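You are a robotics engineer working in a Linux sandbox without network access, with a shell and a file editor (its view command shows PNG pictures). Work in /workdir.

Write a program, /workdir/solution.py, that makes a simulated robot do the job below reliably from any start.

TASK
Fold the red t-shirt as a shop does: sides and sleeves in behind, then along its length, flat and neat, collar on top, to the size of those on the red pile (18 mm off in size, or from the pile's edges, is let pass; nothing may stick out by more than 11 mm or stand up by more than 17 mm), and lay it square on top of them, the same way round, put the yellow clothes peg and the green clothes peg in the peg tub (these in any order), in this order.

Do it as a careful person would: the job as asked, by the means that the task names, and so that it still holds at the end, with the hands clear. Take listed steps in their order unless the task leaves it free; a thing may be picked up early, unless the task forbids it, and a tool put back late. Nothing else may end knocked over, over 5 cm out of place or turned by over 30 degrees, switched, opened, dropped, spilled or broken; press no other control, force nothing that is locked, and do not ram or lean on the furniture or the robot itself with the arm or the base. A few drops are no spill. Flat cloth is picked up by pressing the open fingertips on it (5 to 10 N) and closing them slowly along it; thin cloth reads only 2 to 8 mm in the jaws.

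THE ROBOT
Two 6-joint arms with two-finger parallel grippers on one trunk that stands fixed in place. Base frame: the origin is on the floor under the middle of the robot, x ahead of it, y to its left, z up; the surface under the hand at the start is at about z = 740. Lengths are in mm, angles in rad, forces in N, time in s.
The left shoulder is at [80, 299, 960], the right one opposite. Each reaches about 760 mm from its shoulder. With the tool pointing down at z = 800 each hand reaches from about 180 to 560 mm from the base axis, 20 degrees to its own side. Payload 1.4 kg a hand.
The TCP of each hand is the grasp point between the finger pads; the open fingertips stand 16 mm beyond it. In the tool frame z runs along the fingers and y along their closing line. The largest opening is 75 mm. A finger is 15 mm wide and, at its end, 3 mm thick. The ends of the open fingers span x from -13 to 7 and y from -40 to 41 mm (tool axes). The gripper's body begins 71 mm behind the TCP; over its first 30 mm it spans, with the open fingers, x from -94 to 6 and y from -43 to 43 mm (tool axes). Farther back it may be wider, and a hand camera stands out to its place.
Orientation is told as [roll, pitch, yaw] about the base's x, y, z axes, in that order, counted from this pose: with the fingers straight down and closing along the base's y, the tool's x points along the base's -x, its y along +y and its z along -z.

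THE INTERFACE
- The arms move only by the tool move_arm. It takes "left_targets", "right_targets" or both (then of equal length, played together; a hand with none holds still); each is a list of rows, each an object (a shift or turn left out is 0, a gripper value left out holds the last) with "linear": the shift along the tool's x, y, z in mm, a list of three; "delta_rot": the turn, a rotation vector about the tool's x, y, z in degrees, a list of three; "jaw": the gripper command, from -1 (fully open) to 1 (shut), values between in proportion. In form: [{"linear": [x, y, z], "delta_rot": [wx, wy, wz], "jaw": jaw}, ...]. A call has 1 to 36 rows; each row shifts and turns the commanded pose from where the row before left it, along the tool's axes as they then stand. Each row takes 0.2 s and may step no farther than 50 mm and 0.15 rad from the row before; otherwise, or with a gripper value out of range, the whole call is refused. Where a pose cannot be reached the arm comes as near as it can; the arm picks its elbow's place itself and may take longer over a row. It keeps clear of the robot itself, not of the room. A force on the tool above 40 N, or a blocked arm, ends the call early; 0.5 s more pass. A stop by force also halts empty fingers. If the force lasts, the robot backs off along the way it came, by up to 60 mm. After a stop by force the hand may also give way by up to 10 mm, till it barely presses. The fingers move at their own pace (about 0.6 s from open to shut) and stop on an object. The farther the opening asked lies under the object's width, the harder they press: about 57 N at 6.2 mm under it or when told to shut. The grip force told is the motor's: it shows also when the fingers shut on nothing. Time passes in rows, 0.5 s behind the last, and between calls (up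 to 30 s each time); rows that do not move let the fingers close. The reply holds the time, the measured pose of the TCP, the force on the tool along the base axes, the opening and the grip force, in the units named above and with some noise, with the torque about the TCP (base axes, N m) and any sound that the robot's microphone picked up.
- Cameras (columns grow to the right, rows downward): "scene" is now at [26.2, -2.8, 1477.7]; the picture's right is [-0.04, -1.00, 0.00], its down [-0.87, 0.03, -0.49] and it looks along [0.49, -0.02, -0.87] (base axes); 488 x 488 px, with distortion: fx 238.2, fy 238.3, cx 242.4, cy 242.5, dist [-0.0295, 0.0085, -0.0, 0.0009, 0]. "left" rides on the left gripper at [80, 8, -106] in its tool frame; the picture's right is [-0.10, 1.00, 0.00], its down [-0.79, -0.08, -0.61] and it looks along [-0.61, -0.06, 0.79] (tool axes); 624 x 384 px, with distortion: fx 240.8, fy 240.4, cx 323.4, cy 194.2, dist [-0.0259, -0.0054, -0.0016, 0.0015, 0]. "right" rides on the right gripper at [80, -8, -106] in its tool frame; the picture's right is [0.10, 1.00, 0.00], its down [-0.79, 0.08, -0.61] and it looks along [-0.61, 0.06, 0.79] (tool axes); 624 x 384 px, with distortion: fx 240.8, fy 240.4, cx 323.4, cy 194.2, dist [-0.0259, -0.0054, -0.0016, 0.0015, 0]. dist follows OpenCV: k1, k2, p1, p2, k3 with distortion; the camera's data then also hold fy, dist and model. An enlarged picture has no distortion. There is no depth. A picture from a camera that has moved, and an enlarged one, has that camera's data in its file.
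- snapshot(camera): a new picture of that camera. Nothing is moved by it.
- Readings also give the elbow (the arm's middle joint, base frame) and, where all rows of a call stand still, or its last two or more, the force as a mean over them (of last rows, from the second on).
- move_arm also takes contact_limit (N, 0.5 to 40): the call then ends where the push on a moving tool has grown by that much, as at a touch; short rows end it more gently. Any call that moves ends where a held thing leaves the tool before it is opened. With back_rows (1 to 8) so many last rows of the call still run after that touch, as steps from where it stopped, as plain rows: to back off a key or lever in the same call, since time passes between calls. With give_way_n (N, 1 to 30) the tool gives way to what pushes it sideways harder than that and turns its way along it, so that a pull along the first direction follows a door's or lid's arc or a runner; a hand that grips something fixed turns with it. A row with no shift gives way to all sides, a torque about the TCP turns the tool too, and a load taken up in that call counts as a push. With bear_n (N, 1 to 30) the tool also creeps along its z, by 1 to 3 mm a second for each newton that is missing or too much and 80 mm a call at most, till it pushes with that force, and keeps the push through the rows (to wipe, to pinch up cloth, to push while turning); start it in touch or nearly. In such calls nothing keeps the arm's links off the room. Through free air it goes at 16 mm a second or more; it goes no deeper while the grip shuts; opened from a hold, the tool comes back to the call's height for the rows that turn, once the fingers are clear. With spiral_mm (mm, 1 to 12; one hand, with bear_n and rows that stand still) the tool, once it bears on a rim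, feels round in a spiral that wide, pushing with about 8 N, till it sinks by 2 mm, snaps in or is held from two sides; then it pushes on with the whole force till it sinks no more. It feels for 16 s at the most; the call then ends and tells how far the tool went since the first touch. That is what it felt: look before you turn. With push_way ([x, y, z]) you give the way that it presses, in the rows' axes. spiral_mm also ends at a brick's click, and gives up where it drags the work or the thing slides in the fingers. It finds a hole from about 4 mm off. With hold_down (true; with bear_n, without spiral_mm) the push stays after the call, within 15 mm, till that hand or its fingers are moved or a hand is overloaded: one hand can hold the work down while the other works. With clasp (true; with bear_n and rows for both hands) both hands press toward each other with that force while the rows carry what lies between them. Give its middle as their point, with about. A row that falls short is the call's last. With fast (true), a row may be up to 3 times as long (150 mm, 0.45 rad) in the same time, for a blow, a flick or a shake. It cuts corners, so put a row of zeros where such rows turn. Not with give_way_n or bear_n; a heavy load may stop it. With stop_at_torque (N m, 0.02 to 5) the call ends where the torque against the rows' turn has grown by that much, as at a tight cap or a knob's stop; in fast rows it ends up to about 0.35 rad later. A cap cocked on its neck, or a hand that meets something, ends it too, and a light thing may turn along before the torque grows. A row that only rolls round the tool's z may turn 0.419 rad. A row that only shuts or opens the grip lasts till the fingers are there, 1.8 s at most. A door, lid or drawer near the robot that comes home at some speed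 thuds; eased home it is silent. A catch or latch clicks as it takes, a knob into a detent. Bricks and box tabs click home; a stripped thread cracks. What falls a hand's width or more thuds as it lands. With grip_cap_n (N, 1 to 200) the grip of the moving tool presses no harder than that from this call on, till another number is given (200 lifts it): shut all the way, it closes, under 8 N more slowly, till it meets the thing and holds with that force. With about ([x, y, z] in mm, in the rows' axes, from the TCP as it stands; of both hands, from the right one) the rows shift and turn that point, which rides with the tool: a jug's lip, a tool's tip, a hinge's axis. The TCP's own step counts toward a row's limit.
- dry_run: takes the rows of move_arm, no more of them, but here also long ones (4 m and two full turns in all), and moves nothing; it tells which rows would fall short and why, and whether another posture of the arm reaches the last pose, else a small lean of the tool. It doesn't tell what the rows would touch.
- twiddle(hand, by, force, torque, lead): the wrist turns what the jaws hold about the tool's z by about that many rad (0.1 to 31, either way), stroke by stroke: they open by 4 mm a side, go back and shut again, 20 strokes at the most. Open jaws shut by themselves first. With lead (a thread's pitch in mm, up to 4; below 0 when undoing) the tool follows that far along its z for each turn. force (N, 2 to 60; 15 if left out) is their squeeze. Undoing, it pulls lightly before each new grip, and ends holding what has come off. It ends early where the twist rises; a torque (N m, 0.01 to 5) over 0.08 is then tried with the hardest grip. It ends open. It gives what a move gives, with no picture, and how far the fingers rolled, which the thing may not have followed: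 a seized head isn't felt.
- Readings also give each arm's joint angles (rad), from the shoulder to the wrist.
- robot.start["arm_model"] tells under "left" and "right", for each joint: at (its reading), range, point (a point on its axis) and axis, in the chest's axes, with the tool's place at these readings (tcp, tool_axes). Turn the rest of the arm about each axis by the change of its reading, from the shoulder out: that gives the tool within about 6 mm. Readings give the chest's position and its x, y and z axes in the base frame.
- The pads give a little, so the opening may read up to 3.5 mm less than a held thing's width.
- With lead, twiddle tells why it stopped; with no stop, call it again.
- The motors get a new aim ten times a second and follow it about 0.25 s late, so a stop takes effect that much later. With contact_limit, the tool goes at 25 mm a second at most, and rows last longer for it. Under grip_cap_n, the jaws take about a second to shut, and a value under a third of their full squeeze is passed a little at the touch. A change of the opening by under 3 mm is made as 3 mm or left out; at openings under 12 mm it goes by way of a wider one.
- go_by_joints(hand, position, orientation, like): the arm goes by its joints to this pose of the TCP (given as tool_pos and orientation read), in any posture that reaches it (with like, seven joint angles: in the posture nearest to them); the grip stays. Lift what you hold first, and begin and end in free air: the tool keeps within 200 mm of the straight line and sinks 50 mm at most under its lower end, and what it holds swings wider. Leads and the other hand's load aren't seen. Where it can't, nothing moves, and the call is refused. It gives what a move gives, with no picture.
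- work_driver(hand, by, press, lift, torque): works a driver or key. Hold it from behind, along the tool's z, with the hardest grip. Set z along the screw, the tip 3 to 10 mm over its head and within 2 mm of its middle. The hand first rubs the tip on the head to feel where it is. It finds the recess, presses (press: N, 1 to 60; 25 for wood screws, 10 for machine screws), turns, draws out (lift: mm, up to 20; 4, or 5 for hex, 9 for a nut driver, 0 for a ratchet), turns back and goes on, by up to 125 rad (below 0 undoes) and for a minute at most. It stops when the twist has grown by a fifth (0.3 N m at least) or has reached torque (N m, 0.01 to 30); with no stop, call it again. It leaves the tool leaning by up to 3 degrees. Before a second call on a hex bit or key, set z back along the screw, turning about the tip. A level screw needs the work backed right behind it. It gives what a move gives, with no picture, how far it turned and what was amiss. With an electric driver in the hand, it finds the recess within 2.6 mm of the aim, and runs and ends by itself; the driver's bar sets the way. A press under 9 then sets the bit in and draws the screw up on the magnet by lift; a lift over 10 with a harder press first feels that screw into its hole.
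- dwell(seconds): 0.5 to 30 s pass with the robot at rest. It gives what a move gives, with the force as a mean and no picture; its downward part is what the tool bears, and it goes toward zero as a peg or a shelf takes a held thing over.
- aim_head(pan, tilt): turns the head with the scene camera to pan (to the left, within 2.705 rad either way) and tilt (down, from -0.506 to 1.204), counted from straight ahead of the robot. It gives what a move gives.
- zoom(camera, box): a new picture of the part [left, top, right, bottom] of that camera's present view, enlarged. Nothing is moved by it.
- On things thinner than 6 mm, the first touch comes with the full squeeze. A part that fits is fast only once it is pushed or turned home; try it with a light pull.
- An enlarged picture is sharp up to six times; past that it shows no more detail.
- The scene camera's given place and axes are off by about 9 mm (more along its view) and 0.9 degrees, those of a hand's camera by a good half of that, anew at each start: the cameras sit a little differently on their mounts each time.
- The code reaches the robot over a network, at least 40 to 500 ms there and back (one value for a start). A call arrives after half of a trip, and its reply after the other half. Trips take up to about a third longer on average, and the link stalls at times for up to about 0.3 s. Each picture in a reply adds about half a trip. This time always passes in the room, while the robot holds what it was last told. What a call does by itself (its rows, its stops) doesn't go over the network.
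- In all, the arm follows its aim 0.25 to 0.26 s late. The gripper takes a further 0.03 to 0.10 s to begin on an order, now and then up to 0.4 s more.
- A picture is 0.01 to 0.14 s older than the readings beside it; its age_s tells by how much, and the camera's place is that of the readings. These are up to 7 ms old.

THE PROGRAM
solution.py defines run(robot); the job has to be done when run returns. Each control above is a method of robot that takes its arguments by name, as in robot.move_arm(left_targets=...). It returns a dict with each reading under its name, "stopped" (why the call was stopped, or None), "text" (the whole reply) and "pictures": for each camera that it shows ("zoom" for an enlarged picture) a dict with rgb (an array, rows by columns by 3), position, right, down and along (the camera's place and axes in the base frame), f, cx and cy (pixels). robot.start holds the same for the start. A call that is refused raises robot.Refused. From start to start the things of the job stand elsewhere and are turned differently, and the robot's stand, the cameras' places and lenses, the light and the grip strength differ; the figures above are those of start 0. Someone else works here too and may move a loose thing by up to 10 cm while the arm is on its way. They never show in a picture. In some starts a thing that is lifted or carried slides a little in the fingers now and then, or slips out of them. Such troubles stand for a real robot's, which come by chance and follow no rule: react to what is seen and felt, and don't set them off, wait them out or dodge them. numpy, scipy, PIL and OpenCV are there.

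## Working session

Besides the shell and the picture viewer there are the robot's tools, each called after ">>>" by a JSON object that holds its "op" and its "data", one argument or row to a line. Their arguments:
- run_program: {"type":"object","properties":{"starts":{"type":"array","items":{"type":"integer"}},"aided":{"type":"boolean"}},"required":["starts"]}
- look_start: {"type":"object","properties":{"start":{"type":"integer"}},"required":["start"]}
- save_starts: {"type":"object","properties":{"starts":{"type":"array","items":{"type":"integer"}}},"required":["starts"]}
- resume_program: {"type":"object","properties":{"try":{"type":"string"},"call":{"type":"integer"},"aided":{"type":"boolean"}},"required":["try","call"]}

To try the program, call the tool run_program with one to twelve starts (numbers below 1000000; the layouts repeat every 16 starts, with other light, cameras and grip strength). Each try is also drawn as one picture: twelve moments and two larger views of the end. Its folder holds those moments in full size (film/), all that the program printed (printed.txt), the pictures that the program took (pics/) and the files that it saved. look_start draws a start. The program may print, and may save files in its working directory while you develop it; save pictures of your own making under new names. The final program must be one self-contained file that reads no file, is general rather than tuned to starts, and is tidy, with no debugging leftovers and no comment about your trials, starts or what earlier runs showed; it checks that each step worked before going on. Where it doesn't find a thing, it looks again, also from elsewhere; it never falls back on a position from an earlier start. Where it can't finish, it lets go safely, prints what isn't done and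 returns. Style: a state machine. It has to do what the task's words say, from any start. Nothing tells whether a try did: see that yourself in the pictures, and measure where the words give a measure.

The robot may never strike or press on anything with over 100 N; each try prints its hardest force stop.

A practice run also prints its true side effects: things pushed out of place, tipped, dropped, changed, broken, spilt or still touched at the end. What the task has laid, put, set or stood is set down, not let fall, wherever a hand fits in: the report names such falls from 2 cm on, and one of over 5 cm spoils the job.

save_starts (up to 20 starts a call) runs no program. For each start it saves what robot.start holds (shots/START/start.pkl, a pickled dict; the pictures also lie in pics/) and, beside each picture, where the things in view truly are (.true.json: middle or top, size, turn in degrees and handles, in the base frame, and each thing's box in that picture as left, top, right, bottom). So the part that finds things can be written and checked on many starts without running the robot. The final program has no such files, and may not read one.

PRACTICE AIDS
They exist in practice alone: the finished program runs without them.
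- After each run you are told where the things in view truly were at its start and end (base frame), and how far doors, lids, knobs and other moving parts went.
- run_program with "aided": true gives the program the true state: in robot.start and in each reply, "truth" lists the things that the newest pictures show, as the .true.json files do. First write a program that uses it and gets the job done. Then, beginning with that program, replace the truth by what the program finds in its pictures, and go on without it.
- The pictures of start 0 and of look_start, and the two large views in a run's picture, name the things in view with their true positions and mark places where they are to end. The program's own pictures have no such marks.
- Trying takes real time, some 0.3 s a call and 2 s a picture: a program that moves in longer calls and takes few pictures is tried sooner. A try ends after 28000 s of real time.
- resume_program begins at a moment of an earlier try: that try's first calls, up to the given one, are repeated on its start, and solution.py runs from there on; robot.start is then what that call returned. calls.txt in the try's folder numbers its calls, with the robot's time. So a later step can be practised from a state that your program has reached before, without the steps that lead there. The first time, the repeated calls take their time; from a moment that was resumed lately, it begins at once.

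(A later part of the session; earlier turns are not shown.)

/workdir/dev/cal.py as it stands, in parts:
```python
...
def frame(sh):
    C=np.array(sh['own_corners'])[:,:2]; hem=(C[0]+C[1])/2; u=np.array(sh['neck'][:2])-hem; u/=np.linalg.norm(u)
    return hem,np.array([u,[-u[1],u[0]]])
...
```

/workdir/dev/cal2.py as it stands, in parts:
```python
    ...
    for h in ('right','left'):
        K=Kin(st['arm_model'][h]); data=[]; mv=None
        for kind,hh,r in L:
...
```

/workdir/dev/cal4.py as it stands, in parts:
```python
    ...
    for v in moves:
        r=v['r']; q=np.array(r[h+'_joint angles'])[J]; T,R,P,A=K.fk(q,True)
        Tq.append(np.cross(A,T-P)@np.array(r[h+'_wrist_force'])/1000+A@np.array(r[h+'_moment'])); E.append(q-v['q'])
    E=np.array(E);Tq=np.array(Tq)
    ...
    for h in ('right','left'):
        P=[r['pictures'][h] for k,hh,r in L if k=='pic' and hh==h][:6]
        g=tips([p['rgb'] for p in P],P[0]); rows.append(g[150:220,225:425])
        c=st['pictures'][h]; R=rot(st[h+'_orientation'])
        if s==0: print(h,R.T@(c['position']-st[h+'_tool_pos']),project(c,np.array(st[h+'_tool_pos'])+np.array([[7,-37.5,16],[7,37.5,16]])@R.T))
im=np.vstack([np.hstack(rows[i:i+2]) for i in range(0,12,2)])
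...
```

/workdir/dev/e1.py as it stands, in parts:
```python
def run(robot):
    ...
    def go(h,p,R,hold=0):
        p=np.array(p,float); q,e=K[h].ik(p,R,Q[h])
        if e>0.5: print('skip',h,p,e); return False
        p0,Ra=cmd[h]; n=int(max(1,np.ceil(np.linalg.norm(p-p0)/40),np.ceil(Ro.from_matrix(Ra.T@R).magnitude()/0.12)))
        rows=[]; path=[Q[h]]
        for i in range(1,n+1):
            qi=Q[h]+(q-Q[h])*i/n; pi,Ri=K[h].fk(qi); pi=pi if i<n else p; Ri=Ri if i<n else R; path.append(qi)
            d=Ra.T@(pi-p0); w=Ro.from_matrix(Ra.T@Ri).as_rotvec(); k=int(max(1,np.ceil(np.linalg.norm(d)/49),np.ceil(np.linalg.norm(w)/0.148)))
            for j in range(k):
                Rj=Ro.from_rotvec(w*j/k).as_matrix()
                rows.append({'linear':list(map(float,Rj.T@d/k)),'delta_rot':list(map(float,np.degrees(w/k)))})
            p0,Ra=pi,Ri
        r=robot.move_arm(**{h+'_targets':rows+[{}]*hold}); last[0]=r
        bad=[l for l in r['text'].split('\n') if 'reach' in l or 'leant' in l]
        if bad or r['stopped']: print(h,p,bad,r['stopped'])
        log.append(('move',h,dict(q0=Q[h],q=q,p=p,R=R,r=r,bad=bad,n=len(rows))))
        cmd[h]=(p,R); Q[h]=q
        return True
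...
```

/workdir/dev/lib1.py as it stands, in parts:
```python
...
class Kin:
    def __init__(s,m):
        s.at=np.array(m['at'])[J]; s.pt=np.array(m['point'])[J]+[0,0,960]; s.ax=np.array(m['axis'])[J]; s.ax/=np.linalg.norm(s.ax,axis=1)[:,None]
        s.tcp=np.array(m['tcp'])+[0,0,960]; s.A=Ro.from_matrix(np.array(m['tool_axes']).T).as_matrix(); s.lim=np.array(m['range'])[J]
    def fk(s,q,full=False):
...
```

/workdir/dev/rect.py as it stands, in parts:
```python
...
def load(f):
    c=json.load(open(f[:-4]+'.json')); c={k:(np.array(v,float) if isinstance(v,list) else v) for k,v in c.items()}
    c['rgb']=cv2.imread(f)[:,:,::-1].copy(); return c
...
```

View /tmp/a.png

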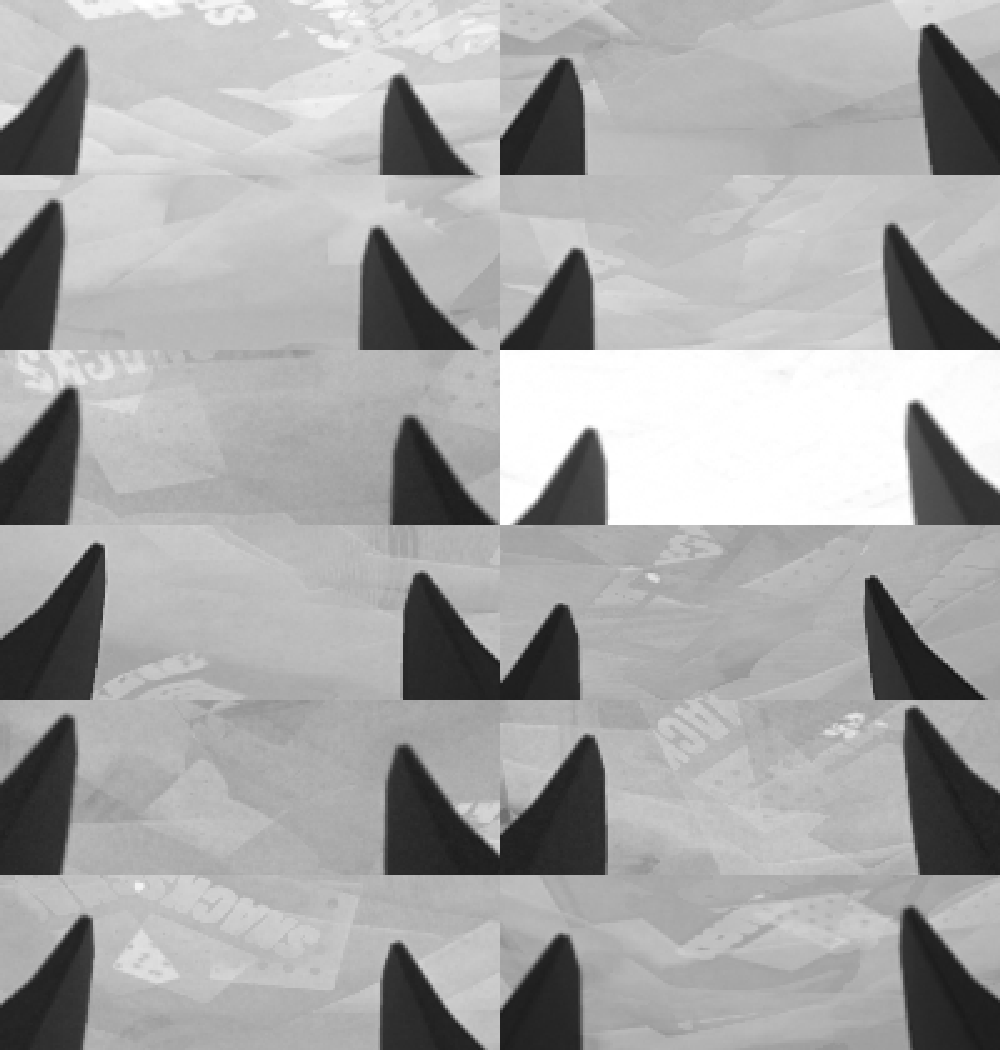

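```bash
cd /workdir; cat > dev/p1_core.py <<'EOF'
"""Folds the red t-shirt, lays it on the pile, then puts the two clothes pegs in the tub."""
import cv2
import numpy as np
from scipy.optimize import least_squares
from scipy.spatial import cKDTree
from scipy.spatial.transform import Rotation

# Lengths are in mm, angles in rad, forces in N.
TABLE = 740.0
CLOTH = TABLE + 2.5
SIDES = ("left", "right")
UP = np.array([0.0, 0.0, 1.0])


class Trouble(Exception):
    """A step did not work."""


# ---------------------------------------------------------------- geometry

def unit(v):
    v = np.asarray(v, float)
    return v / np.linalg.norm(v)


def heading(angle):
    return np.array([np.cos(angle), np.sin(angle)])


def bearing(v):
    return float(np.arctan2(v[1], v[0]))


def wrap(angle):
    return (angle + np.pi) % (2 * np.pi) - np.pi


def at(xy, z):
    return np.array([xy[0], xy[1], z], float)


def skew(a):
    return np.array([[0, -a[2], a[1]], [a[2], 0, -a[0]], [-a[1], a[0], 0]], float)


def turn(vector):
    return cv2.Rodrigues(np.asarray(vector, float))[0]


def turn_vector(matrix):
    return Rotation.from_matrix(matrix).as_rotvec()


def cross(a, b):
    return a[..., [1, 2, 0]] * b[..., [2, 0, 1]] - a[..., [2, 0, 1]] * b[..., [1, 2, 0]]


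def attitude(yaw, pitch=0.0, lean=0.0):
    """Tool axes: the hand camera faces `yaw`; the fingers are tipped that way by `pitch`, and to its left by `lean`."""
    return turn([0, 0, yaw]) @ turn([lean, 0, 0]) @ turn([0, -pitch, 0]) @ np.diag([-1.0, 1.0, -1.0])


def blend(a, b, t):
    """The pose at fraction t of the way from pose a to pose b."""
    return a[0] + t * (b[0] - a[0]), a[1] @ turn(t * turn_vector(a[1].T @ b[1]))


def stride(a, b):
    return np.linalg.norm(b[0] - a[0]), np.linalg.norm(turn_vector(a[1].T @ b[1]))


class Frame:
    """A place and a direction on the table; u runs along the direction and v to its left."""

    def __init__(self, origin, angle):
        self.origin, self.angle = np.array(origin[:2], float), float(angle)
        self.axes = np.array([heading(angle), heading(angle + np.pi / 2)])

    def world(self, uv):
        return np.asarray(uv, float) @ self.axes + self.origin

    def local(self, xy):
        return (np.asarray(xy, float)[..., :2] - self.origin) @ self.axes.T


# ---------------------------------------------------------------- arms

JOINTS = [0, 1, 3, 4, 5, 6]
FRICTION = np.radians([0.22, 1.05, 0.87, 1.7, 1.1, 1.6])
STIFFNESS = np.array([80.0, 80.0, 80.0, 10.0, 10.0, 10.0])
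FLEX = np.array([0.06, 0.15, 0.55])
TIP = np.array([0.0, 0.0, 16.0])
OPEN = 75.0


class Arm:
    """One arm: its joints as read and as commanded, and how its true pose differs from the readings."""

    def __init__(self, side, start):
        model = start["arm_model"][side]
        chest = np.array(start["chest position"])
        self.side = side
        self.zero = np.array(model["at"])[JOINTS]
        self.points = np.array(model["point"])[JOINTS] + chest
        self.axes = np.array([unit(model["axis"][j]) for j in JOINTS])
        self.skews = [(skew(a), skew(a) @ skew(a)) for a in self.axes]
        self.limits = np.array(model["range"])[JOINTS]
        self.tcp = np.array(model["tcp"]) + chest
        self.tool = Rotation.from_matrix(np.array(model["tool_axes"]).T).as_matrix()
        self.base = self.points[0, :2]
        self.offset, self.flex = np.zeros(6), FLEX.copy()
        picture = start["pictures"][side]
        self.eye = self.tool.T @ (picture["position"] - self.tcp)
        self.eye_axes = self.tool.T @ camera_axes(picture)
        self.aim = self.zero.copy()
        self.command = self.chain(self.aim)[:2]
        self.adrift = False
        self.read(start)

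    def read(self, reply):
        self.joints = np.array(reply[self.side + "_joint angles"])[JOINTS]
        self.width = reply[self.side + "_width"]
        self.force = np.array(reply[self.side + "_wrist_force"])

    def chain(self, q):
        """TCP, tool axes, joint points and joint axes of the rigid arm."""
        spin, shift = np.eye(3), np.zeros(3)
        points, axes = np.empty((6, 3)), np.empty((6, 3))
        for j, angle in enumerate(q - self.zero):
            points[j], axes[j] = spin @ self.points[j] + shift, spin @ self.axes[j]
            spin = spin @ (np.eye(3) + np.sin(angle) * self.skews[j][0] + (1 - np.cos(angle)) * self.skews[j][1])
            shift = points[j] - spin @ self.points[j]
        return spin @ self.tcp + shift, spin @ self.tool, points, axes

    def weight(self, q):
        """Torque of the arm's own weight about the shoulder, elbow and wrist, in N m."""
        tcp, tool, points, axes = self.chain(q)
        centres = np.array([(points[1] + points[2]) / 2, (points[2] + points[3]) / 2, points[3], points[4],
                            tcp + tool @ [-35, 0, -100]])
        masses = np.array([1.2, 1.0, 0.45, 0.4, 0.8]) * 9.81e-3
        return np.array([masses[j - 1:] @ cross(centres[j - 1:] - points[j], -UP) @ axes[j] for j in (1, 2, 3)])

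    def bend(self, q):
        """True joint angles less the read ones."""
        return self.offset + np.radians(np.r_[0, self.flex * self.weight(q), 0, 0])

    def pose(self, q=None):
        """True pose of the point between the fingertips, at the present joint readings unless others are given."""
        q = self.joints if q is None else q
        tcp, tool = self.chain(q + self.bend(q))[:2]
        return tcp + tool @ TIP, tool

    def goal(self):
        return self.pose(self.aim)

    def solve(self, pose, seed=None, margin=0.06):
        """Joint readings that bring the fingertips to a pose, and by how much they miss it."""
        q = self.aim if seed is None else seed
        goal, bend = pose[0] - pose[1] @ TIP, self.bend(q)
        for step in range(40):
            tcp, tool, points, axes = self.chain(q + bend)
            error = np.r_[goal - tcp, 100 * turn_vector(pose[1] @ tool.T)]
            if step % 4 == 2:
                bend = self.bend(q)
            elif step > 2 and error @ error < 0.01:
                break
            jacobian = np.hstack([cross(axes, tcp - points), 100 * axes]).T
            change = np.linalg.solve(jacobian.T @ jacobian + 16 * np.eye(6), jacobian.T @ error)
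            low, high = self.limits[:, 0] + margin, self.limits[:, 1] - margin
            jacobian[:, ((q <= low) & (change < 0)) | ((q >= high) & (change > 0))] = 0
            change = np.linalg.solve(jacobian.T @ jacobian + 16 * np.eye(6), jacobian.T @ error)
            if step > 3 and np.abs(change).max() < 2e-4:
                break
            q = np.clip(q + change * min(1, 0.3 / max(np.abs(change).max(), 1e-9)), low, high)
        return q, float(np.linalg.norm(error))

    def seed(self, point):
        """An elbow-up posture that faces a point."""
        return np.array([bearing(point[:2] - self.base) * self.axes[0, 2], 0.8, 1.2, 0.8, np.pi / 2, 0.0])

    def outward(self, point):
        return bearing(point[:2] - self.base)

    def give(self, q, force):
        """How far the soft joints must be commanded beyond q for the fingertips to push with a force."""
        tcp, tool, points, axes = self.chain(q)
        return cross(axes, tcp + tool @ TIP - points) @ force / 1000 / STIFFNESS


class Body:
    """Moves the arms along true poses, making up for the joints' friction."""

    def __init__(self, robot):
        self.robot = robot
        self.arms = {side: Arm(side, robot.start) for side in SIDES}
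        self.jaws = {side: OPEN for side in SIDES}

    def take(self, reply):
        for arm in self.arms.values():
            arm.read(reply)
        return reply

    def wait(self, seconds):
        return self.take(self.robot.dwell(seconds=seconds))

    def send(self, tracks, widths=None, **options):
        """Commands joint tracks of equal length as rows, with an opening for each row if given."""
        count = len(next(iter(tracks.values())))
        poses = {s: [self.arms[s].command] + [self.arms[s].chain(q)[:2] for q in tracks[s]] for s in tracks}
        rows, reached = {s: [] for s in tracks}, {s: [] for s in tracks}
        for i in range(count):
            strides = [stride(poses[s][i], poses[s][i + 1]) for s in tracks]
            parts = int(max(max(length / 49, angle / 0.147) for length, angle in strides)) + 1
            for s in tracks:
                before = poses[s][i]
                for k in range(1, parts + 1):
                    after = blend(poses[s][i], poses[s][i + 1], k / parts)
                    row = {"linear": (before[1].T @ (after[0] - before[0])).tolist(),
                           "delta_rot": np.degrees(turn_vector(before[1].T @ after[1])).tolist()}
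                    if widths and s in widths:
                        self.jaws[s] = widths[s][i]
                        row["jaw"] = float(np.clip(1 - 2 * widths[s][i] / OPEN, -1, 1))
                    rows[s].append(row)
                    reached[s].append(after)
                    before = after
        total = len(next(iter(rows.values())))
        for first in range(0, total, 36):
            reply = self.take(self.robot.move_arm(
                **{s + "_targets": rows[s][first:first + 36] for s in tracks}, **options))
            for s in tracks:
                self.arms[s].command = reached[s][min(first + 36, total) - 1]
            if reply["stopped"] or "out of reach" in reply["text"]:
                for s in tracks:
                    arm = self.arms[s]
                    arm.aim, arm.command, arm.adrift = arm.joints, arm.chain(arm.joints)[:2], True
                raise Trouble(reply["stopped"] or "a hand could not go all the way")
        return reply

    def run(self, tracks, widths=None, settle=True, **options):
        """Runs joint tracks, each joint commanded ahead by its friction for as long as it turns."""
        commands, moved = {}, {}
        for side, track in tracks.items():
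            steps = np.diff([self.arms[side].aim] + list(track), axis=0)
            commands[side] = list(track + FRICTION * np.clip(steps / 0.003, -1, 1))
            commands[side] += [commands[side][-1], track[-1]] if settle else [track[-1]]
            moved[side] = np.abs(steps.sum(axis=0)).max() > 0.1
        widths = {s: list(w) + [w[-1]] * 2 for s, w in (widths or {}).items()}
        reply = self.send(commands, widths, **options)
        for side, track in tracks.items():
            arm = self.arms[side]
            arm.aim = track[-1]
            if arm.adrift and moved[side] and settle:
                arm.aim, arm.command, arm.adrift = arm.joints, arm.chain(arm.joints)[:2], False
        return reply

    def follow(self, paths, widths=None, slack=4.0, **options):
        """Takes the fingertips through poses, one a row. Where a pose is out of reach, the attitude gives first."""
        tracks = {}
        for side, path in paths.items():
            arm, q, tracks[side] = self.arms[side], None, []
            for pose in path:
                q, miss = arm.solve(pose, q)
                if miss > slack:
                    raise Trouble(f"the {side} hand cannot reach {np.round(pose[0])}")
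                tracks[side].append(q)
        return self.run(tracks, widths, **options)

    def glide(self, goals, step=25.0, widths=None, **options):
        """Straight lines to poses."""
        starts = {side: self.arms[side].goal() for side in goals}
        strides = [stride(starts[side], goals[side]) for side in goals]
        count = int(max(max(length / step, angle / 0.09) for length, angle in strides)) + 1
        paths = {s: [blend(starts[s], goals[s], (i + 1) / count) for i in range(count)] for s in goals}
        return self.follow(paths, {s: [w] * count for s, w in (widths or {}).items()}, **options)

    def travel(self, goals, widths=None, **options):
        """Goes through free air by the joints, arching where the hand would dip on the way."""
        ends, count = {}, 1
        for side, goal in goals.items():
            arm = self.arms[side]
            ends[side], miss = arm.solve(goal, arm.seed(goal[0]))
            if miss > 4:
                raise Trouble(f"the {side} hand cannot reach {np.round(goal[0])}")
            length, angle = stride(arm.goal(), goal)
            count = max(count, int(max(length / 38, angle / 0.11, np.abs(ends[side] - arm.aim).max() / 0.12)) + 1)
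        tracks = {}
        for side, goal in goals.items():
            arm, tracks[side] = self.arms[side], []
            floor = min(arm.goal()[0][2], goal[0][2])
            for i in range(1, count + 1):
                q = arm.aim + (ends[side] - arm.aim) * i / count
                point, tool = arm.pose(q)
                tracks[side].append(arm.solve((at(point, floor), tool), q)[0] if point[2] < floor - 3 else q)
        return self.run(tracks, {s: [w] * count for s, w in (widths or {}).items()}, **options)

    def grip(self, widths, **options):
        """Sets the openings and leaves the arms as they are."""
        self.jaws.update(widths)
        return self.take(self.robot.move_arm(
            **{s + "_targets": [{"jaw": float(1 - 2 * w / OPEN)}] for s, w in widths.items()}, **options))


# ---------------------------------------------------------------- cameras

def camera_axes(picture):
    return Rotation.from_matrix(np.array([picture["right"], picture["down"], picture["along"]]).T).as_matrix()


class View:
    """A picture with the true place and axes of its camera."""

    def __init__(self, picture, place, axes):
        self.rgb, self.place, self.axes = picture["rgb"], place, axes
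        self.focus = np.array([picture["f"], picture.get("fy", picture["f"])], float)
        self.centre = np.array([picture["cx"], picture["cy"]], float)
        self.lens = np.array(picture.get("dist", np.zeros(5)), float)

    def project(self, points):
        local = (np.asarray(points, float) - self.place) @ self.axes
        depth = np.maximum(local[..., 2], 1e-3)
        x, y = local[..., 0] / depth, local[..., 1] / depth
        k1, k2, p1, p2, k3 = self.lens
        r = np.minimum(x * x + y * y, 3.0)
        gain = 1 + r * (k1 + r * (k2 + r * k3))
        bent = np.stack([x * gain + 2 * p1 * x * y + p2 * (r + 2 * x * x),
                         y * gain + p1 * (r + 2 * y * y) + 2 * p2 * x * y], -1)
        return bent * self.focus + self.centre

    def sights(self, pixels):
        """Lines of sight in the camera's own axes."""
        flat = ((np.asarray(pixels, float).reshape(-1, 2) - self.centre) / self.focus)[:, None]
        flat = cv2.undistortPointsIter(flat, np.eye(3), self.lens, None, None, (3, 20, 1e-7))[:, 0]
        return np.c_[flat, np.ones(len(flat))]

    def onto(self, pixels, z):
        rays = self.sights(pixels) @ self.axes.T
        return self.place[:2] + rays[:, :2] * ((z - self.place[2]) / np.minimum(rays[:, 2], -1e-3))[:, None]

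    def plan(self, frame, us, vs, z):
        """The picture as seen from above on the level z: rows are the u and columns the v of a frame."""
        grid = frame.world(np.stack(np.meshgrid(us, vs, indexing="ij"), -1))
        pixels = self.project(np.dstack([grid, np.full(grid.shape[:2], z)])).astype(np.float32)
        return cv2.remap(self.rgb, pixels[..., 0], pixels[..., 1], cv2.INTER_LINEAR)


def channels(rgb, blur=0.7):
    return cv2.split(cv2.GaussianBlur(rgb.astype(np.float32), (0, 0), blur))


def is_red(rgb):
    r, g, b = channels(rgb)
    return (g < 0.62 * r) & (b < 0.62 * r) & (b > 0.45 * g) & (r > 45)


def red_edges(rgb):
    """Pixels, to a fraction, where red meets something lighter."""
    r, g, _ = channels(rgb)
    level = g - 0.65 * r
    dark = cv2.dilate((r < 70).astype(np.uint8), np.ones((3, 3))) > 0
    found = []
    for down, right in ((1, 0), (0, 1)):
        a, b = level[:level.shape[0] - down, :level.shape[1] - right], level[down:, right:]
        rows, cols = np.nonzero((a * b < 0) & (np.abs(a - b) > 5) & ~dark[:a.shape[0], :a.shape[1]])
        t = a[rows, cols] / (a[rows, cols] - b[rows, cols])
        found.append(np.c_[cols + t * right, rows + t * down])
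    return np.vstack(found)


# ---------------------------------------------------------------- the shirt's pattern and calibration on it

# u runs from the hem to the collar, v from the middle to one side.
HALF_SHIRT = np.array([[0, 182], [295, 182], [281, 220], [379, 281], [388, 274.5], [429, 206], [457, 152],
                       [487, 73], [499, 57], [488, 35]], float)
SHIRT = np.vstack([HALF_SHIRT, [[483.5, 0]], HALF_SHIRT[::-1] * [1, -1]])
PRINT = np.array([[291, -42.5], [291, 42.5], [377, 42.5], [377, -42.5]])
FINGER_ENDS = np.array([[3.2, -38.6, 16.0], [3.2, 38.6, 16.0]])


class Outline:
    """Closed lines on the table, as close points with their normals."""

    def __init__(self, polygons):
        points, normals = [], []
        for polygon in polygons:
            for a, b in zip(polygon, np.roll(polygon, -1, axis=0)):
                count = int(np.linalg.norm(b - a) / 1.5) + 1
                points.append(a + (b - a) * (np.arange(count)[:, None] + 0.5) / count)
                normals.append(np.tile(unit(b - a)[::-1] * [1, -1], (count, 1)))
        self.points, self.normals = np.vstack(points), np.vstack(normals)
        self.tree = cKDTree(self.points)


def register(view, outline, pivot, spread, scales, start=None):
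    """The shift and the turn about a pivot that make a camera see the cloth's edges on an outline.

    Returns them (mm, degrees), the number of edge pixels that fit, and the information matrix.
    """
    pixels = red_edges(view.rgb)
    x = np.zeros(6) if start is None else np.array(start, float)
    if len(pixels) < 30:
        return x, 0, np.zeros((6, 6))
    sights = view.sights(pixels) @ view.axes.T
    prior = np.diag(np.repeat(spread, 3) ** -2.0)
    for scale in scales:
        spin = turn(np.radians(x[3:]))
        place, rays = pivot + spin @ (view.place - pivot) + x[:3], sights @ spin.T
        rays = rays[rays[:, 2] < -0.15]
        spots = place + rays * ((CLOTH - place[2]) / rays[:, 2])[:, None]
        gap, nearest = outline.tree.query(spots[:, :2])
        normals = outline.normals[nearest]
        planes = np.c_[normals, -(normals * rays[:, :2]).sum(axis=1) / rays[:, 2]]
        per_mm = view.focus[0] * rays[:, 2] / (CLOTH - place[2]) / np.linalg.norm(planes, axis=1)
        errors = ((spots[:, :2] - outline.points[nearest]) * normals).sum(axis=1) * per_mm
        slopes = np.c_[planes, np.radians(cross(spots - pivot - x[:3], planes))] * per_mm[:, None]
        weights = (gap * per_mm < 5 * scale) / (scale ** 2 + errors ** 2) / 12
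        information = (slopes.T * weights) @ slopes
        x = x - np.linalg.solve(information + prior, (slopes.T * weights) @ errors + prior @ x)
    return x, int((gap * per_mm < 1.5).sum()), information


COARSE = [25, 20, 16, 12, 10, 8, 6, 5, 4, 3, 2, 2, 1.5, 1, 1, 0.8, 0.8]


def finger_pixels(pictures, expected):
    """Where the two open fingertips show in a hand camera: the tops of what stays dark in all its pictures."""
    light = np.percentile([p["rgb"].max(axis=2) for p in pictures], 75, axis=0).astype(np.float32)
    found = []
    for u, v in np.round(expected).astype(int):
        patch = cv2.resize(light[v - 30:v + 45, u - 30:u + 30], None, fx=4, fy=4, interpolation=cv2.INTER_LINEAR)
        dark = patch < (np.percentile(patch, 4) + np.median(patch[:60])) / 2
        count, labels, stats, _ = cv2.connectedComponentsWithStats(dark.astype(np.uint8))
        if count < 2:
            return expected
        rows, cols = np.nonzero(labels == 1 + np.argmax(stats[1:, cv2.CC_STAT_AREA]))
        top = rows < rows.min() + 8
        found.append([u - 30 + (cols[top].mean() - 1.5) / 4, v - 30 + (rows.min() - 2) / 4])
    return np.array(found)


class Eyes:
    """The cameras, and the calibration that puts them and the two arms in one frame."""

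    def __init__(self, body):
        self.body, self.robot = body, body.robot
        self.shift, self.spin = np.zeros(3), np.eye(3)
        self.whole = None

    def scene_view(self, picture):
        axes = camera_axes(picture)
        return View(picture, picture["position"] + axes @ self.shift, axes @ self.spin)

    def aim(self, pan, tilt):
        self.body.take(self.robot.aim_head(pan=pan, tilt=tilt))
        return self.scene()

    def scene(self):
        self.whole = self.scene_view(self.robot.snapshot(camera="scene")["pictures"]["scene"])
        return self.whole

    def close_up(self, points, margin=30.0):
        """An enlarged scene picture of the part of the table that holds some points."""
        corners = [at(p + np.array(d) * margin, z) for p in np.asarray(points, float)[:, :2]
                   for d in ((1, 1), (1, -1), (-1, 1), (-1, -1)) for z in (TABLE, TABLE + 50)]
        pixels = self.whole.project(corners)
        size = np.array(self.whole.rgb.shape[1::-1]) - 1
        half = min(max(np.ptp(pixels, axis=0).max() / 2, 42), size.min() / 2)
        middle = np.clip((pixels.min(axis=0) + pixels.max(axis=0)) / 2, half, size - half)
        box = [int(v) for v in np.r_[middle - half, middle + half]]
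        return self.scene_view(self.robot.zoom(camera="scene", box=box)["pictures"]["zoom"])

    def hand_picture(self, side):
        return self.robot.snapshot(camera=side)["pictures"][side]

    def hand_view(self, side, picture=None, joints=None):
        arm = self.body.arms[side]
        tip, tool = arm.pose(joints)
        picture = self.hand_picture(side) if picture is None else picture
        return View(picture, tip + tool @ (arm.eye - TIP), tool @ arm.eye_axes)

    def fit_scene(self, view, shirt):
        """Corrects the scene camera so that it sees the flat shirt at a given place."""
        outline = Outline([shirt.world(SHIRT), shirt.world(PRINT)])
        x, fitting, _ = register(view, outline, view.place, (10.0, 1.0), COARSE)
        given = view.axes @ self.spin.T
        self.shift = self.shift + given.T @ x[:3]
        view.place, view.axes = view.place + x[:3], turn(np.radians(x[3:])) @ view.axes
        self.spin = given.T @ view.axes
        return fitting

    def fit_mount(self, side, pictures):
        """Places a hand camera by where it sees its own open fingertips."""
        arm = self.body.arms[side]
        view = View(pictures[0], arm.eye, arm.eye_axes)
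        rays = view.sights(finger_pixels(pictures, view.project(FINGER_ENDS))) @ arm.eye_axes.T
        depths = np.linalg.lstsq(np.c_[-rays[0], rays[1]], FINGER_ENDS[1] - FINGER_ENDS[0], rcond=None)[0]
        eye = FINGER_ENDS.mean(axis=0) - (rays * depths[:, None]).mean(axis=0)
        if np.linalg.norm(eye - arm.eye) < 20:
            arm.eye = eye

    def fit_arms(self, shots, shirt):
        """Fits the joints' errors and the shirt's place to hand pictures of the flat shirt.

        shots holds (side, joint readings, picture). Returns the shirt's place and each picture's misfit in mm.
        """
        arms, seen = self.body.arms, shirt
        mounts = {side: (arm.eye.copy(), arm.eye_axes.copy()) for side, arm in arms.items()}
        spread = np.r_[[1.0, 1.5, 1.5, 2.5, 2.5, 2.5], [0.06, 0.2, 0.5], [0.6] * 3]
        spread = np.r_[spread, spread, 15.0, 15.0, 1.0]
        x, scatter = np.zeros(27), np.diag([1.8] * 3 + [0.3] * 3) ** 2
        for wide in (True, False, False):
            outline, equations = Outline([shirt.world(SHIRT), shirt.world(PRINT)]), []
            for side, joints, picture in shots:
                arm, view = arms[side], self.hand_view(side, picture, joints)
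                tip, tool = arm.pose(joints)
                starts = [np.zeros(6)] + ([np.r_[0, 0, 0, 4 * d] for d in np.vstack([np.eye(3), -np.eye(3)])] * wide)
                fits = [register(view, outline, tip, (15.0, 4.0), COARSE[0 if wide else 4:], s) for s in starts]
                change, fitting, information = max(fits, key=lambda fit: fit[1])
                _, _, points, axes = arm.chain(joints + arm.bend(joints))
                by_joint = np.c_[np.radians(cross(axes, tip - points)), axes].T
                slopes, first = np.zeros((6, 27)), 12 * SIDES.index(side)
                slopes[:, first:first + 12] = np.c_[by_joint, by_joint[:, 1:4] * arm.weight(joints),
                                                    np.vstack([np.zeros((3, 3)), tool])]
                slopes[:2, 24:26] = -np.eye(2)
                slopes[:, 26] = -np.r_[np.radians(cross(UP, tip - at(shirt.origin, 0))), UP]
                noise = np.linalg.inv(information + 1e-4 * np.eye(6)) + scatter * (1 if fitting > 150 else 100)
                equations.append((np.linalg.inv(np.linalg.cholesky(noise)), slopes, change + slopes @ x))
            trust = np.ones(len(equations))
            for _ in range(8):
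                rows = np.vstack([t * w @ s for t, (w, s, _) in zip(trust, equations)] + [np.diag(1 / spread)])
                sides = np.concatenate([t * w @ c for t, (w, _, c) in zip(trust, equations)] + [np.zeros(27)])
                x = np.linalg.lstsq(rows, sides, rcond=None)[0]
                trust = np.array([(1 + np.sum((w @ (s @ x - c)) ** 2) / 12) ** -0.5 for w, s, c in equations])
            for side, values in zip(SIDES, x[:24].reshape(2, 12)):
                arm, spin = arms[side], turn(np.radians(values[9:]))
                arm.offset, arm.flex = np.radians(values[:6]), FLEX + values[6:9]
                arm.eye, arm.eye_axes = TIP + spin @ (mounts[side][0] - TIP), spin @ mounts[side][1]
            shirt = Frame(seen.origin + x[24:26], seen.angle + np.radians(x[26]))
        return shirt, np.array([np.linalg.norm((s @ x - c)[:3]) for _, s, c in equations])


def find_flat_shirt(view):
    """The place of the spread shirt (origin in the middle of the hem, u toward the collar), or None."""
    cell, reach = 6.0, 60
    xs, ys = np.arange(-100, 1100, cell), np.arange(-1000, 700, cell)
    red = is_red(view.plan(Frame((0, 0), 0), xs, ys, CLOTH)).astype(np.float32)
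    best = (0.0, None)
    for angle in np.radians(np.arange(-180, 180, 4)):
        shape = np.zeros((2 * reach + 1,) * 2, np.float32)
        corners = Frame((0, 0), angle).world(SHIRT - [250, 0]) / cell + reach
        cv2.fillPoly(shape, [np.round(corners[:, ::-1]).astype(np.int32)], 1.0)
        weights = 1.5 * shape - 0.5 * cv2.dilate(shape, np.ones((9, 9)))
        _, score, _, (col, row) = cv2.minMaxLoc(cv2.matchTemplate(red, weights, cv2.TM_CCORR))
        middle = np.array([xs[row + reach], ys[col + reach]])
        best = max(best, (score / shape.sum(), Frame(middle - 250 * heading(angle), angle)), key=lambda b: b[0])
    return best[1] if best[0] > 0.7 else None

EOF
cat > dev/t_cal.py <<'EOF'
import sys,time; sys.path.insert(0,'dev')
from p1_core import *
import pickle
np.set_printoptions(precision=1,suppress=True,linewidth=220)
class R: pass
for s in (0,4,6,12,15,2):
    st,L=pickle.load(open(f'runs/007_start{s}/log.pkl','rb'))
    r=R(); r.start=st; b=Body(r); e=Eyes(b); t=time.time()
    sh=find_flat_shirt(e.scene_view([v for k,h,v in L if k=='scene'][0]['pictures']['scene']))
    z=e.scene_view([v for k,h,v in L if k=='zoom'][0]['pictures']['zoom'])
    o0=sh.origin
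    shots=[(h,np.array(v[h+'_joint angles'])[JOINTS],v['pictures'][h]) for k,h,v in L if k=='pic']
    use=[x for i,x in enumerate(shots) if i%22<7]
    for h in SIDES:
        e0=b.arms[h].eye.copy(); e.fit_mount(h,[p for hh,q,p in use if hh==h]); print('   mount',h,e0,b.arms[h].eye-e0,end='')
    sh,mis=e.fit_arms(use,sh); n=e.fit_scene(z,sh)
    T=[t for t in st['truth'] if t['name']=='red t-shirt'][0]; C=np.array(T['own_corners'])[:,:2]
    print('\n',s,'first',o0-C[:2].mean(0),'hem err',sh.origin-C[:2].mean(0),'neck err',sh.world([483.5,0])-T['neck'][:2],n,e.shift,'t',round(time.time()-t,1),mis)
    out=Outline([sh.world(SHIRT),sh.world(PRINT)])
    for h in SIDES:
        X=np.array([register(e.hand_view(h,p,q),out,b.arms[h].pose(q)[0],(15.,4.),COARSE[4:])[0] for i,(hh,q,p) in enumerate(shots) if hh==h and i%22>=7])
        print('    ',h,'off',np.degrees(b.arms[h].offset),'test mean',np.median(X,0),'rms',np.sqrt((X**2).mean(0)))
EOF
python3 dev/t_cal.py
```

```text
   mount left [  79.6    8.3 -106.3] [-11.5  -1.   14. ]   mount right [  79.5   -6.5 -105.8] [1.9 0.7 0.8]
 0 first [-7. -2.] hem err [ 1.8 -1.9] neck err [  1.1 -13.3] 1578 [ -3.7  -1.5 -13.6] t 2.6 [0.8 1.6 1.6 3.5 3.8 1.1 4.5 4.8 9.3 6.9 3.8 5.7 4.5 0.9]
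     left off [ 1.2 -2.6  0.7 -4.5  0.3  0.8] test mean [-5.3  0.1  0.3  0.  -0.4  0.2] rms [7.7 3.5 3.9 0.5 0.5 0.6]
     right off [-0.9  0.4 -1.1  1.7  0.5 -5. ] test mean [-0.2 -1.8  1.2  0.1  0.1 -0.4] rms [4.8 5.1 3.3 0.3 0.5 0.6]
   mount left [  79.6    8.1 -106.5] [ 2.4  3.3 -0.6]   mount right [  79.1   -7.2 -106. ] [-2.   6.7 -1.6]
 4 first [-32.  15.] hem err [-5.4  0.1] neck err [ -6.1 -11.8] 1333 [-16.3  -3.2 -21.5] t 2.4 [13.4  5.2  3.9  1.6  7.5 12.9  3.2  3.6  4.6  5.5  4.9  2.6  2.6  4.4]
     left off [ 0.9 -2.7  0.8 -2.   0.3  1.1] test mean [ 1.   1.5 -0.7 -0.1 -0.1  0.1] rms [3.1 3.3 2.2 0.3 0.1 0.3]
     right off [-2.4 -1.2 -0.3  1.6 -3.   2.4] test mean [ 1.1 -0.2 -0.4  0.2 -0.5 -0.2] rms [6.4 3.1 2.4 0.3 1.  0.6]
   mount left [  79.5    8.  -106.3] [ 1.6 -0.9  3.6]   mount right [  78.9   -7.5 -105.8] [-3.5  1.6  6.6]
 6 first [-6. 19.] hem err [-2.9 -3.3] neck err [-3.4 -5.6] 1537 [ 4.5  0.9 11.2] t 2.3 [2.6 3.9 4.2 1.9 2.6 5.9 1.9 0.  2.8 4.4 2.6 3.9 4.3 4.1]
     left off [-0.6 -0.6 -0.5  0.6 -0.8  0.3] test mean [-0.1  0.7 -1.1  0.1  0.  -0.2] rms [2.5 3.  1.5 0.3 0.4 0.3]
     right off [-0.2 -1.2 -0.4  1.1  0.3 -2. ] test mean [ 0.8  0.1  0.6  0.1 -0.1 -0.1] rms [2.7 1.8 1.6 0.3 0.4 0.3]
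   mount left [  79.6    7.3 -106.3] [ 3.7  8.7 -1.6]   mount right [  80.3   -7.9 -105.7] [-5.7 -2.6 -1.9]
 12 first [ 26. -19.] hem err [-2.  -4.2] neck err [-2.5 -3.9] 1240 [  3.5   4.4 -10.6] t 2.5 [6.4 9.6 4.2 8.4 7.7 4.2 4.2 2.9 1.7 5.5 4.9 1.  4.3 3.7]
     left off [-0.4 -0.  -0.5  1.7  0.3 -2.7] test mean [ 1.4  0.   1.5 -0.   0.1  0.2] rms [3.6 4.1 2.3 0.3 0.3 0.3]
     right off [-0.7 -0.7 -1.6 -0.3 -0.9  0.3] test mean [-10.1  -4.2  -1.5   0.   -1.1   0.6] rms [11.6  7.   3.1  0.6  1.2  1.3]
   mount left [  79.4    8.1 -106. ] [-6.5 -1.4 -3.1]   mount right [  79.    -6.9 -105.5] [-6.8  2.3  2. ]
 15 first [-11.5 -10.5] hem err [-8.2 -4.6] neck err [-8.2 -5.8] 1382 [  8.2   2.5 -12.2] t 2.2 [ 3.6 19.4  3.5  3.8  2.2  3.4  8.2  1.   5.8 12.8  2.3  6.1  1.4  5.4]
     left off [-0.1 -1.1 -0.2  1.7 -0.2  0.5] test mean [-0.8 -1.8 -0.3 -0.2 -0.   0. ] rms [6.1 4.  3.5 0.6 0.5 0.5]
     right off [-0.5 -1.  -0.2  2.4  0.5 -1.9] test mean [ 1.7 -1.  -0.4 -0.   0.1  0.2] rms [8.6 5.9 6.6 0.8 0.7 0.6]
   mount left [  79.9    7.9 -106.4] [-7.9  2.3  8.8]   mount right [  79.7   -6.9 -105.8] [ 2.2  0.4 -3.6]
 2 first [-39.5   1. ] hem err [ 1.5 -4.6] neck err [  1.5 -15.6] 1402 [-6.1 -2.7 -2.8] t 2.3 [ 3.1  1.1  4.2 20.1  1.   1.8  1.1  5.1  1.2  2.1  2.2  2.2  1.9  3.3]
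     left off [-0.1 -1.7  0.4 -2.9 -2.6 -1.9] test mean [ 0.4  0.3  0.2 -0.2  0.  -0.1] rms [4.8 3.3 2.3 0.5 0.3 0.3]
     right off [-1.5 -0.7 -0.7  0.2 -0.5  0.7] test mean [-0.  -0.9  1.1  0.1 -0.1  0. ] rms [4.9 4.3 2.1 0.2 0.5 0.6]
```

```bash
cd /workdir; ls -la . dev runs; wc dev/*.py
```

```text
.:
total 36
drwxr-xr-x  7 agent agent 4096 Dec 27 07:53 .
drwxr-xr-x 22 root  root  4096 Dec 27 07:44 ..
drwxr-xr-x  2 agent agent 4096 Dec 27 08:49 dev
drwxr-xr-x  2 agent agent 4096 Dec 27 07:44 pics
drwxr-xr-x 16 agent agent 4096 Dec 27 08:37 runs
drwxr-xr-x 18 agent agent 4096 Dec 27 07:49 shots
-rw-r--r--  1 agent agent 4802 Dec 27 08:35 solution.py
drwxr-xr-x  3 agent agent 4096 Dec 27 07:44 start0

dev:
total 1356
drwxr-xr-x 2 agent agent    4096 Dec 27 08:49 .
drwxr-xr-x 7 agent agent    4096 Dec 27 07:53 ..
-rw-r--r-- 1 agent agent    3596 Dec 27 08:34 cal.py
-rw-r--r-- 1 agent agent 1296159 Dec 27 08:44 cal2.pkl
-rw-r--r-- 1 agent agent    3478 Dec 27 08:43 cal2.py
-rw-r--r-- 1 agent agent    2403 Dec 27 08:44 cal3.py
-rw-r--r-- 1 agent agent    1491 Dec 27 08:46 cal4.py
-rw-r--r-- 1 agent agent    3241 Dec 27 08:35 e1.py
-rw-r--r-- 1 agent agent     886 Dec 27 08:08 kin.py
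-rw-r--r-- 1 agent agent    2712 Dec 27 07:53 lib0.py
-rw-r--r-- 1 agent agent    1561 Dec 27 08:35 lib1.py
-rw-r--r-- 1 agent agent     668 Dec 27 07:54 mont.py
-rw-r--r-- 1 agent agent   26614 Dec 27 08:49 p1_core.py
-rw-r--r-- 1 agent agent    1290 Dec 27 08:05 rect.py
-rw-r--r-- 1 agent agent    1437 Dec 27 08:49 t_cal.py
-rw-r--r-- 1 agent agent    1247 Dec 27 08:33 tmpl.py

runs:
total 64
drwxr-xr-x 16 agent agent 4096 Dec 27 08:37 .
drwxr-xr-x  7 agent agent 4096 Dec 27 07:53 ..
drwxr-xr-x  3 agent agent 4096 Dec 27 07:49 002_start1
drwxr-xr-x  4 agent agent 4096 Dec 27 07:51 003_start0
drwxr-xr-x  4 agent agent 4096 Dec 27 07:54 004_start0
drwxr-xr-x  4 agent agent 4096 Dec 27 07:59 005_start0
drwxr-xr-x  4 agent agent 4096 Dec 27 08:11 006_start0
drwxr-xr-x  4 agent agent 4096 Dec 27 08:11 006_start12
drwxr-xr-x  4 agent agent 4096 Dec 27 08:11 006_start5
drwxr-xr-x  4 agent agent 4096 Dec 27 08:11 006_start6
drwxr-xr-x  4 agent agent 4096 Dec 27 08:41 007_start0
drwxr-xr-x  4 agent agent 4096 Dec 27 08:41 007_start12
drwxr-xr-x  4 agent agent 4096 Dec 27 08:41 007_start15
drwxr-xr-x  4 agent agent 4096 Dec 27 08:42 007_start2
drwxr-xr-x  4 agent agent 4096 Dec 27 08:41 007_start4
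drwxr-xr-x  4 agent agent 4096 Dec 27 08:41 007_start6
   69   184  3596 dev/cal.py
   64   193  3478 dev/cal2.py
   41   157  2403 dev/cal3.py
   25    89  1491 dev/cal4.py
   51   157  3241 dev/e1.py
   20    63   886 dev/kin.py
   49   179  2712 dev/lib0.py
   28    78  1561 dev/lib1.py
   15    53   668 dev/mont.py
  556  3288 26614 dev/p1_core.py
   23    70  1290 dev/rect.py
   22    98  1437 dev/t_cal.py
   21    44  1247 dev/tmpl.py
  984  4653 50624 total
```

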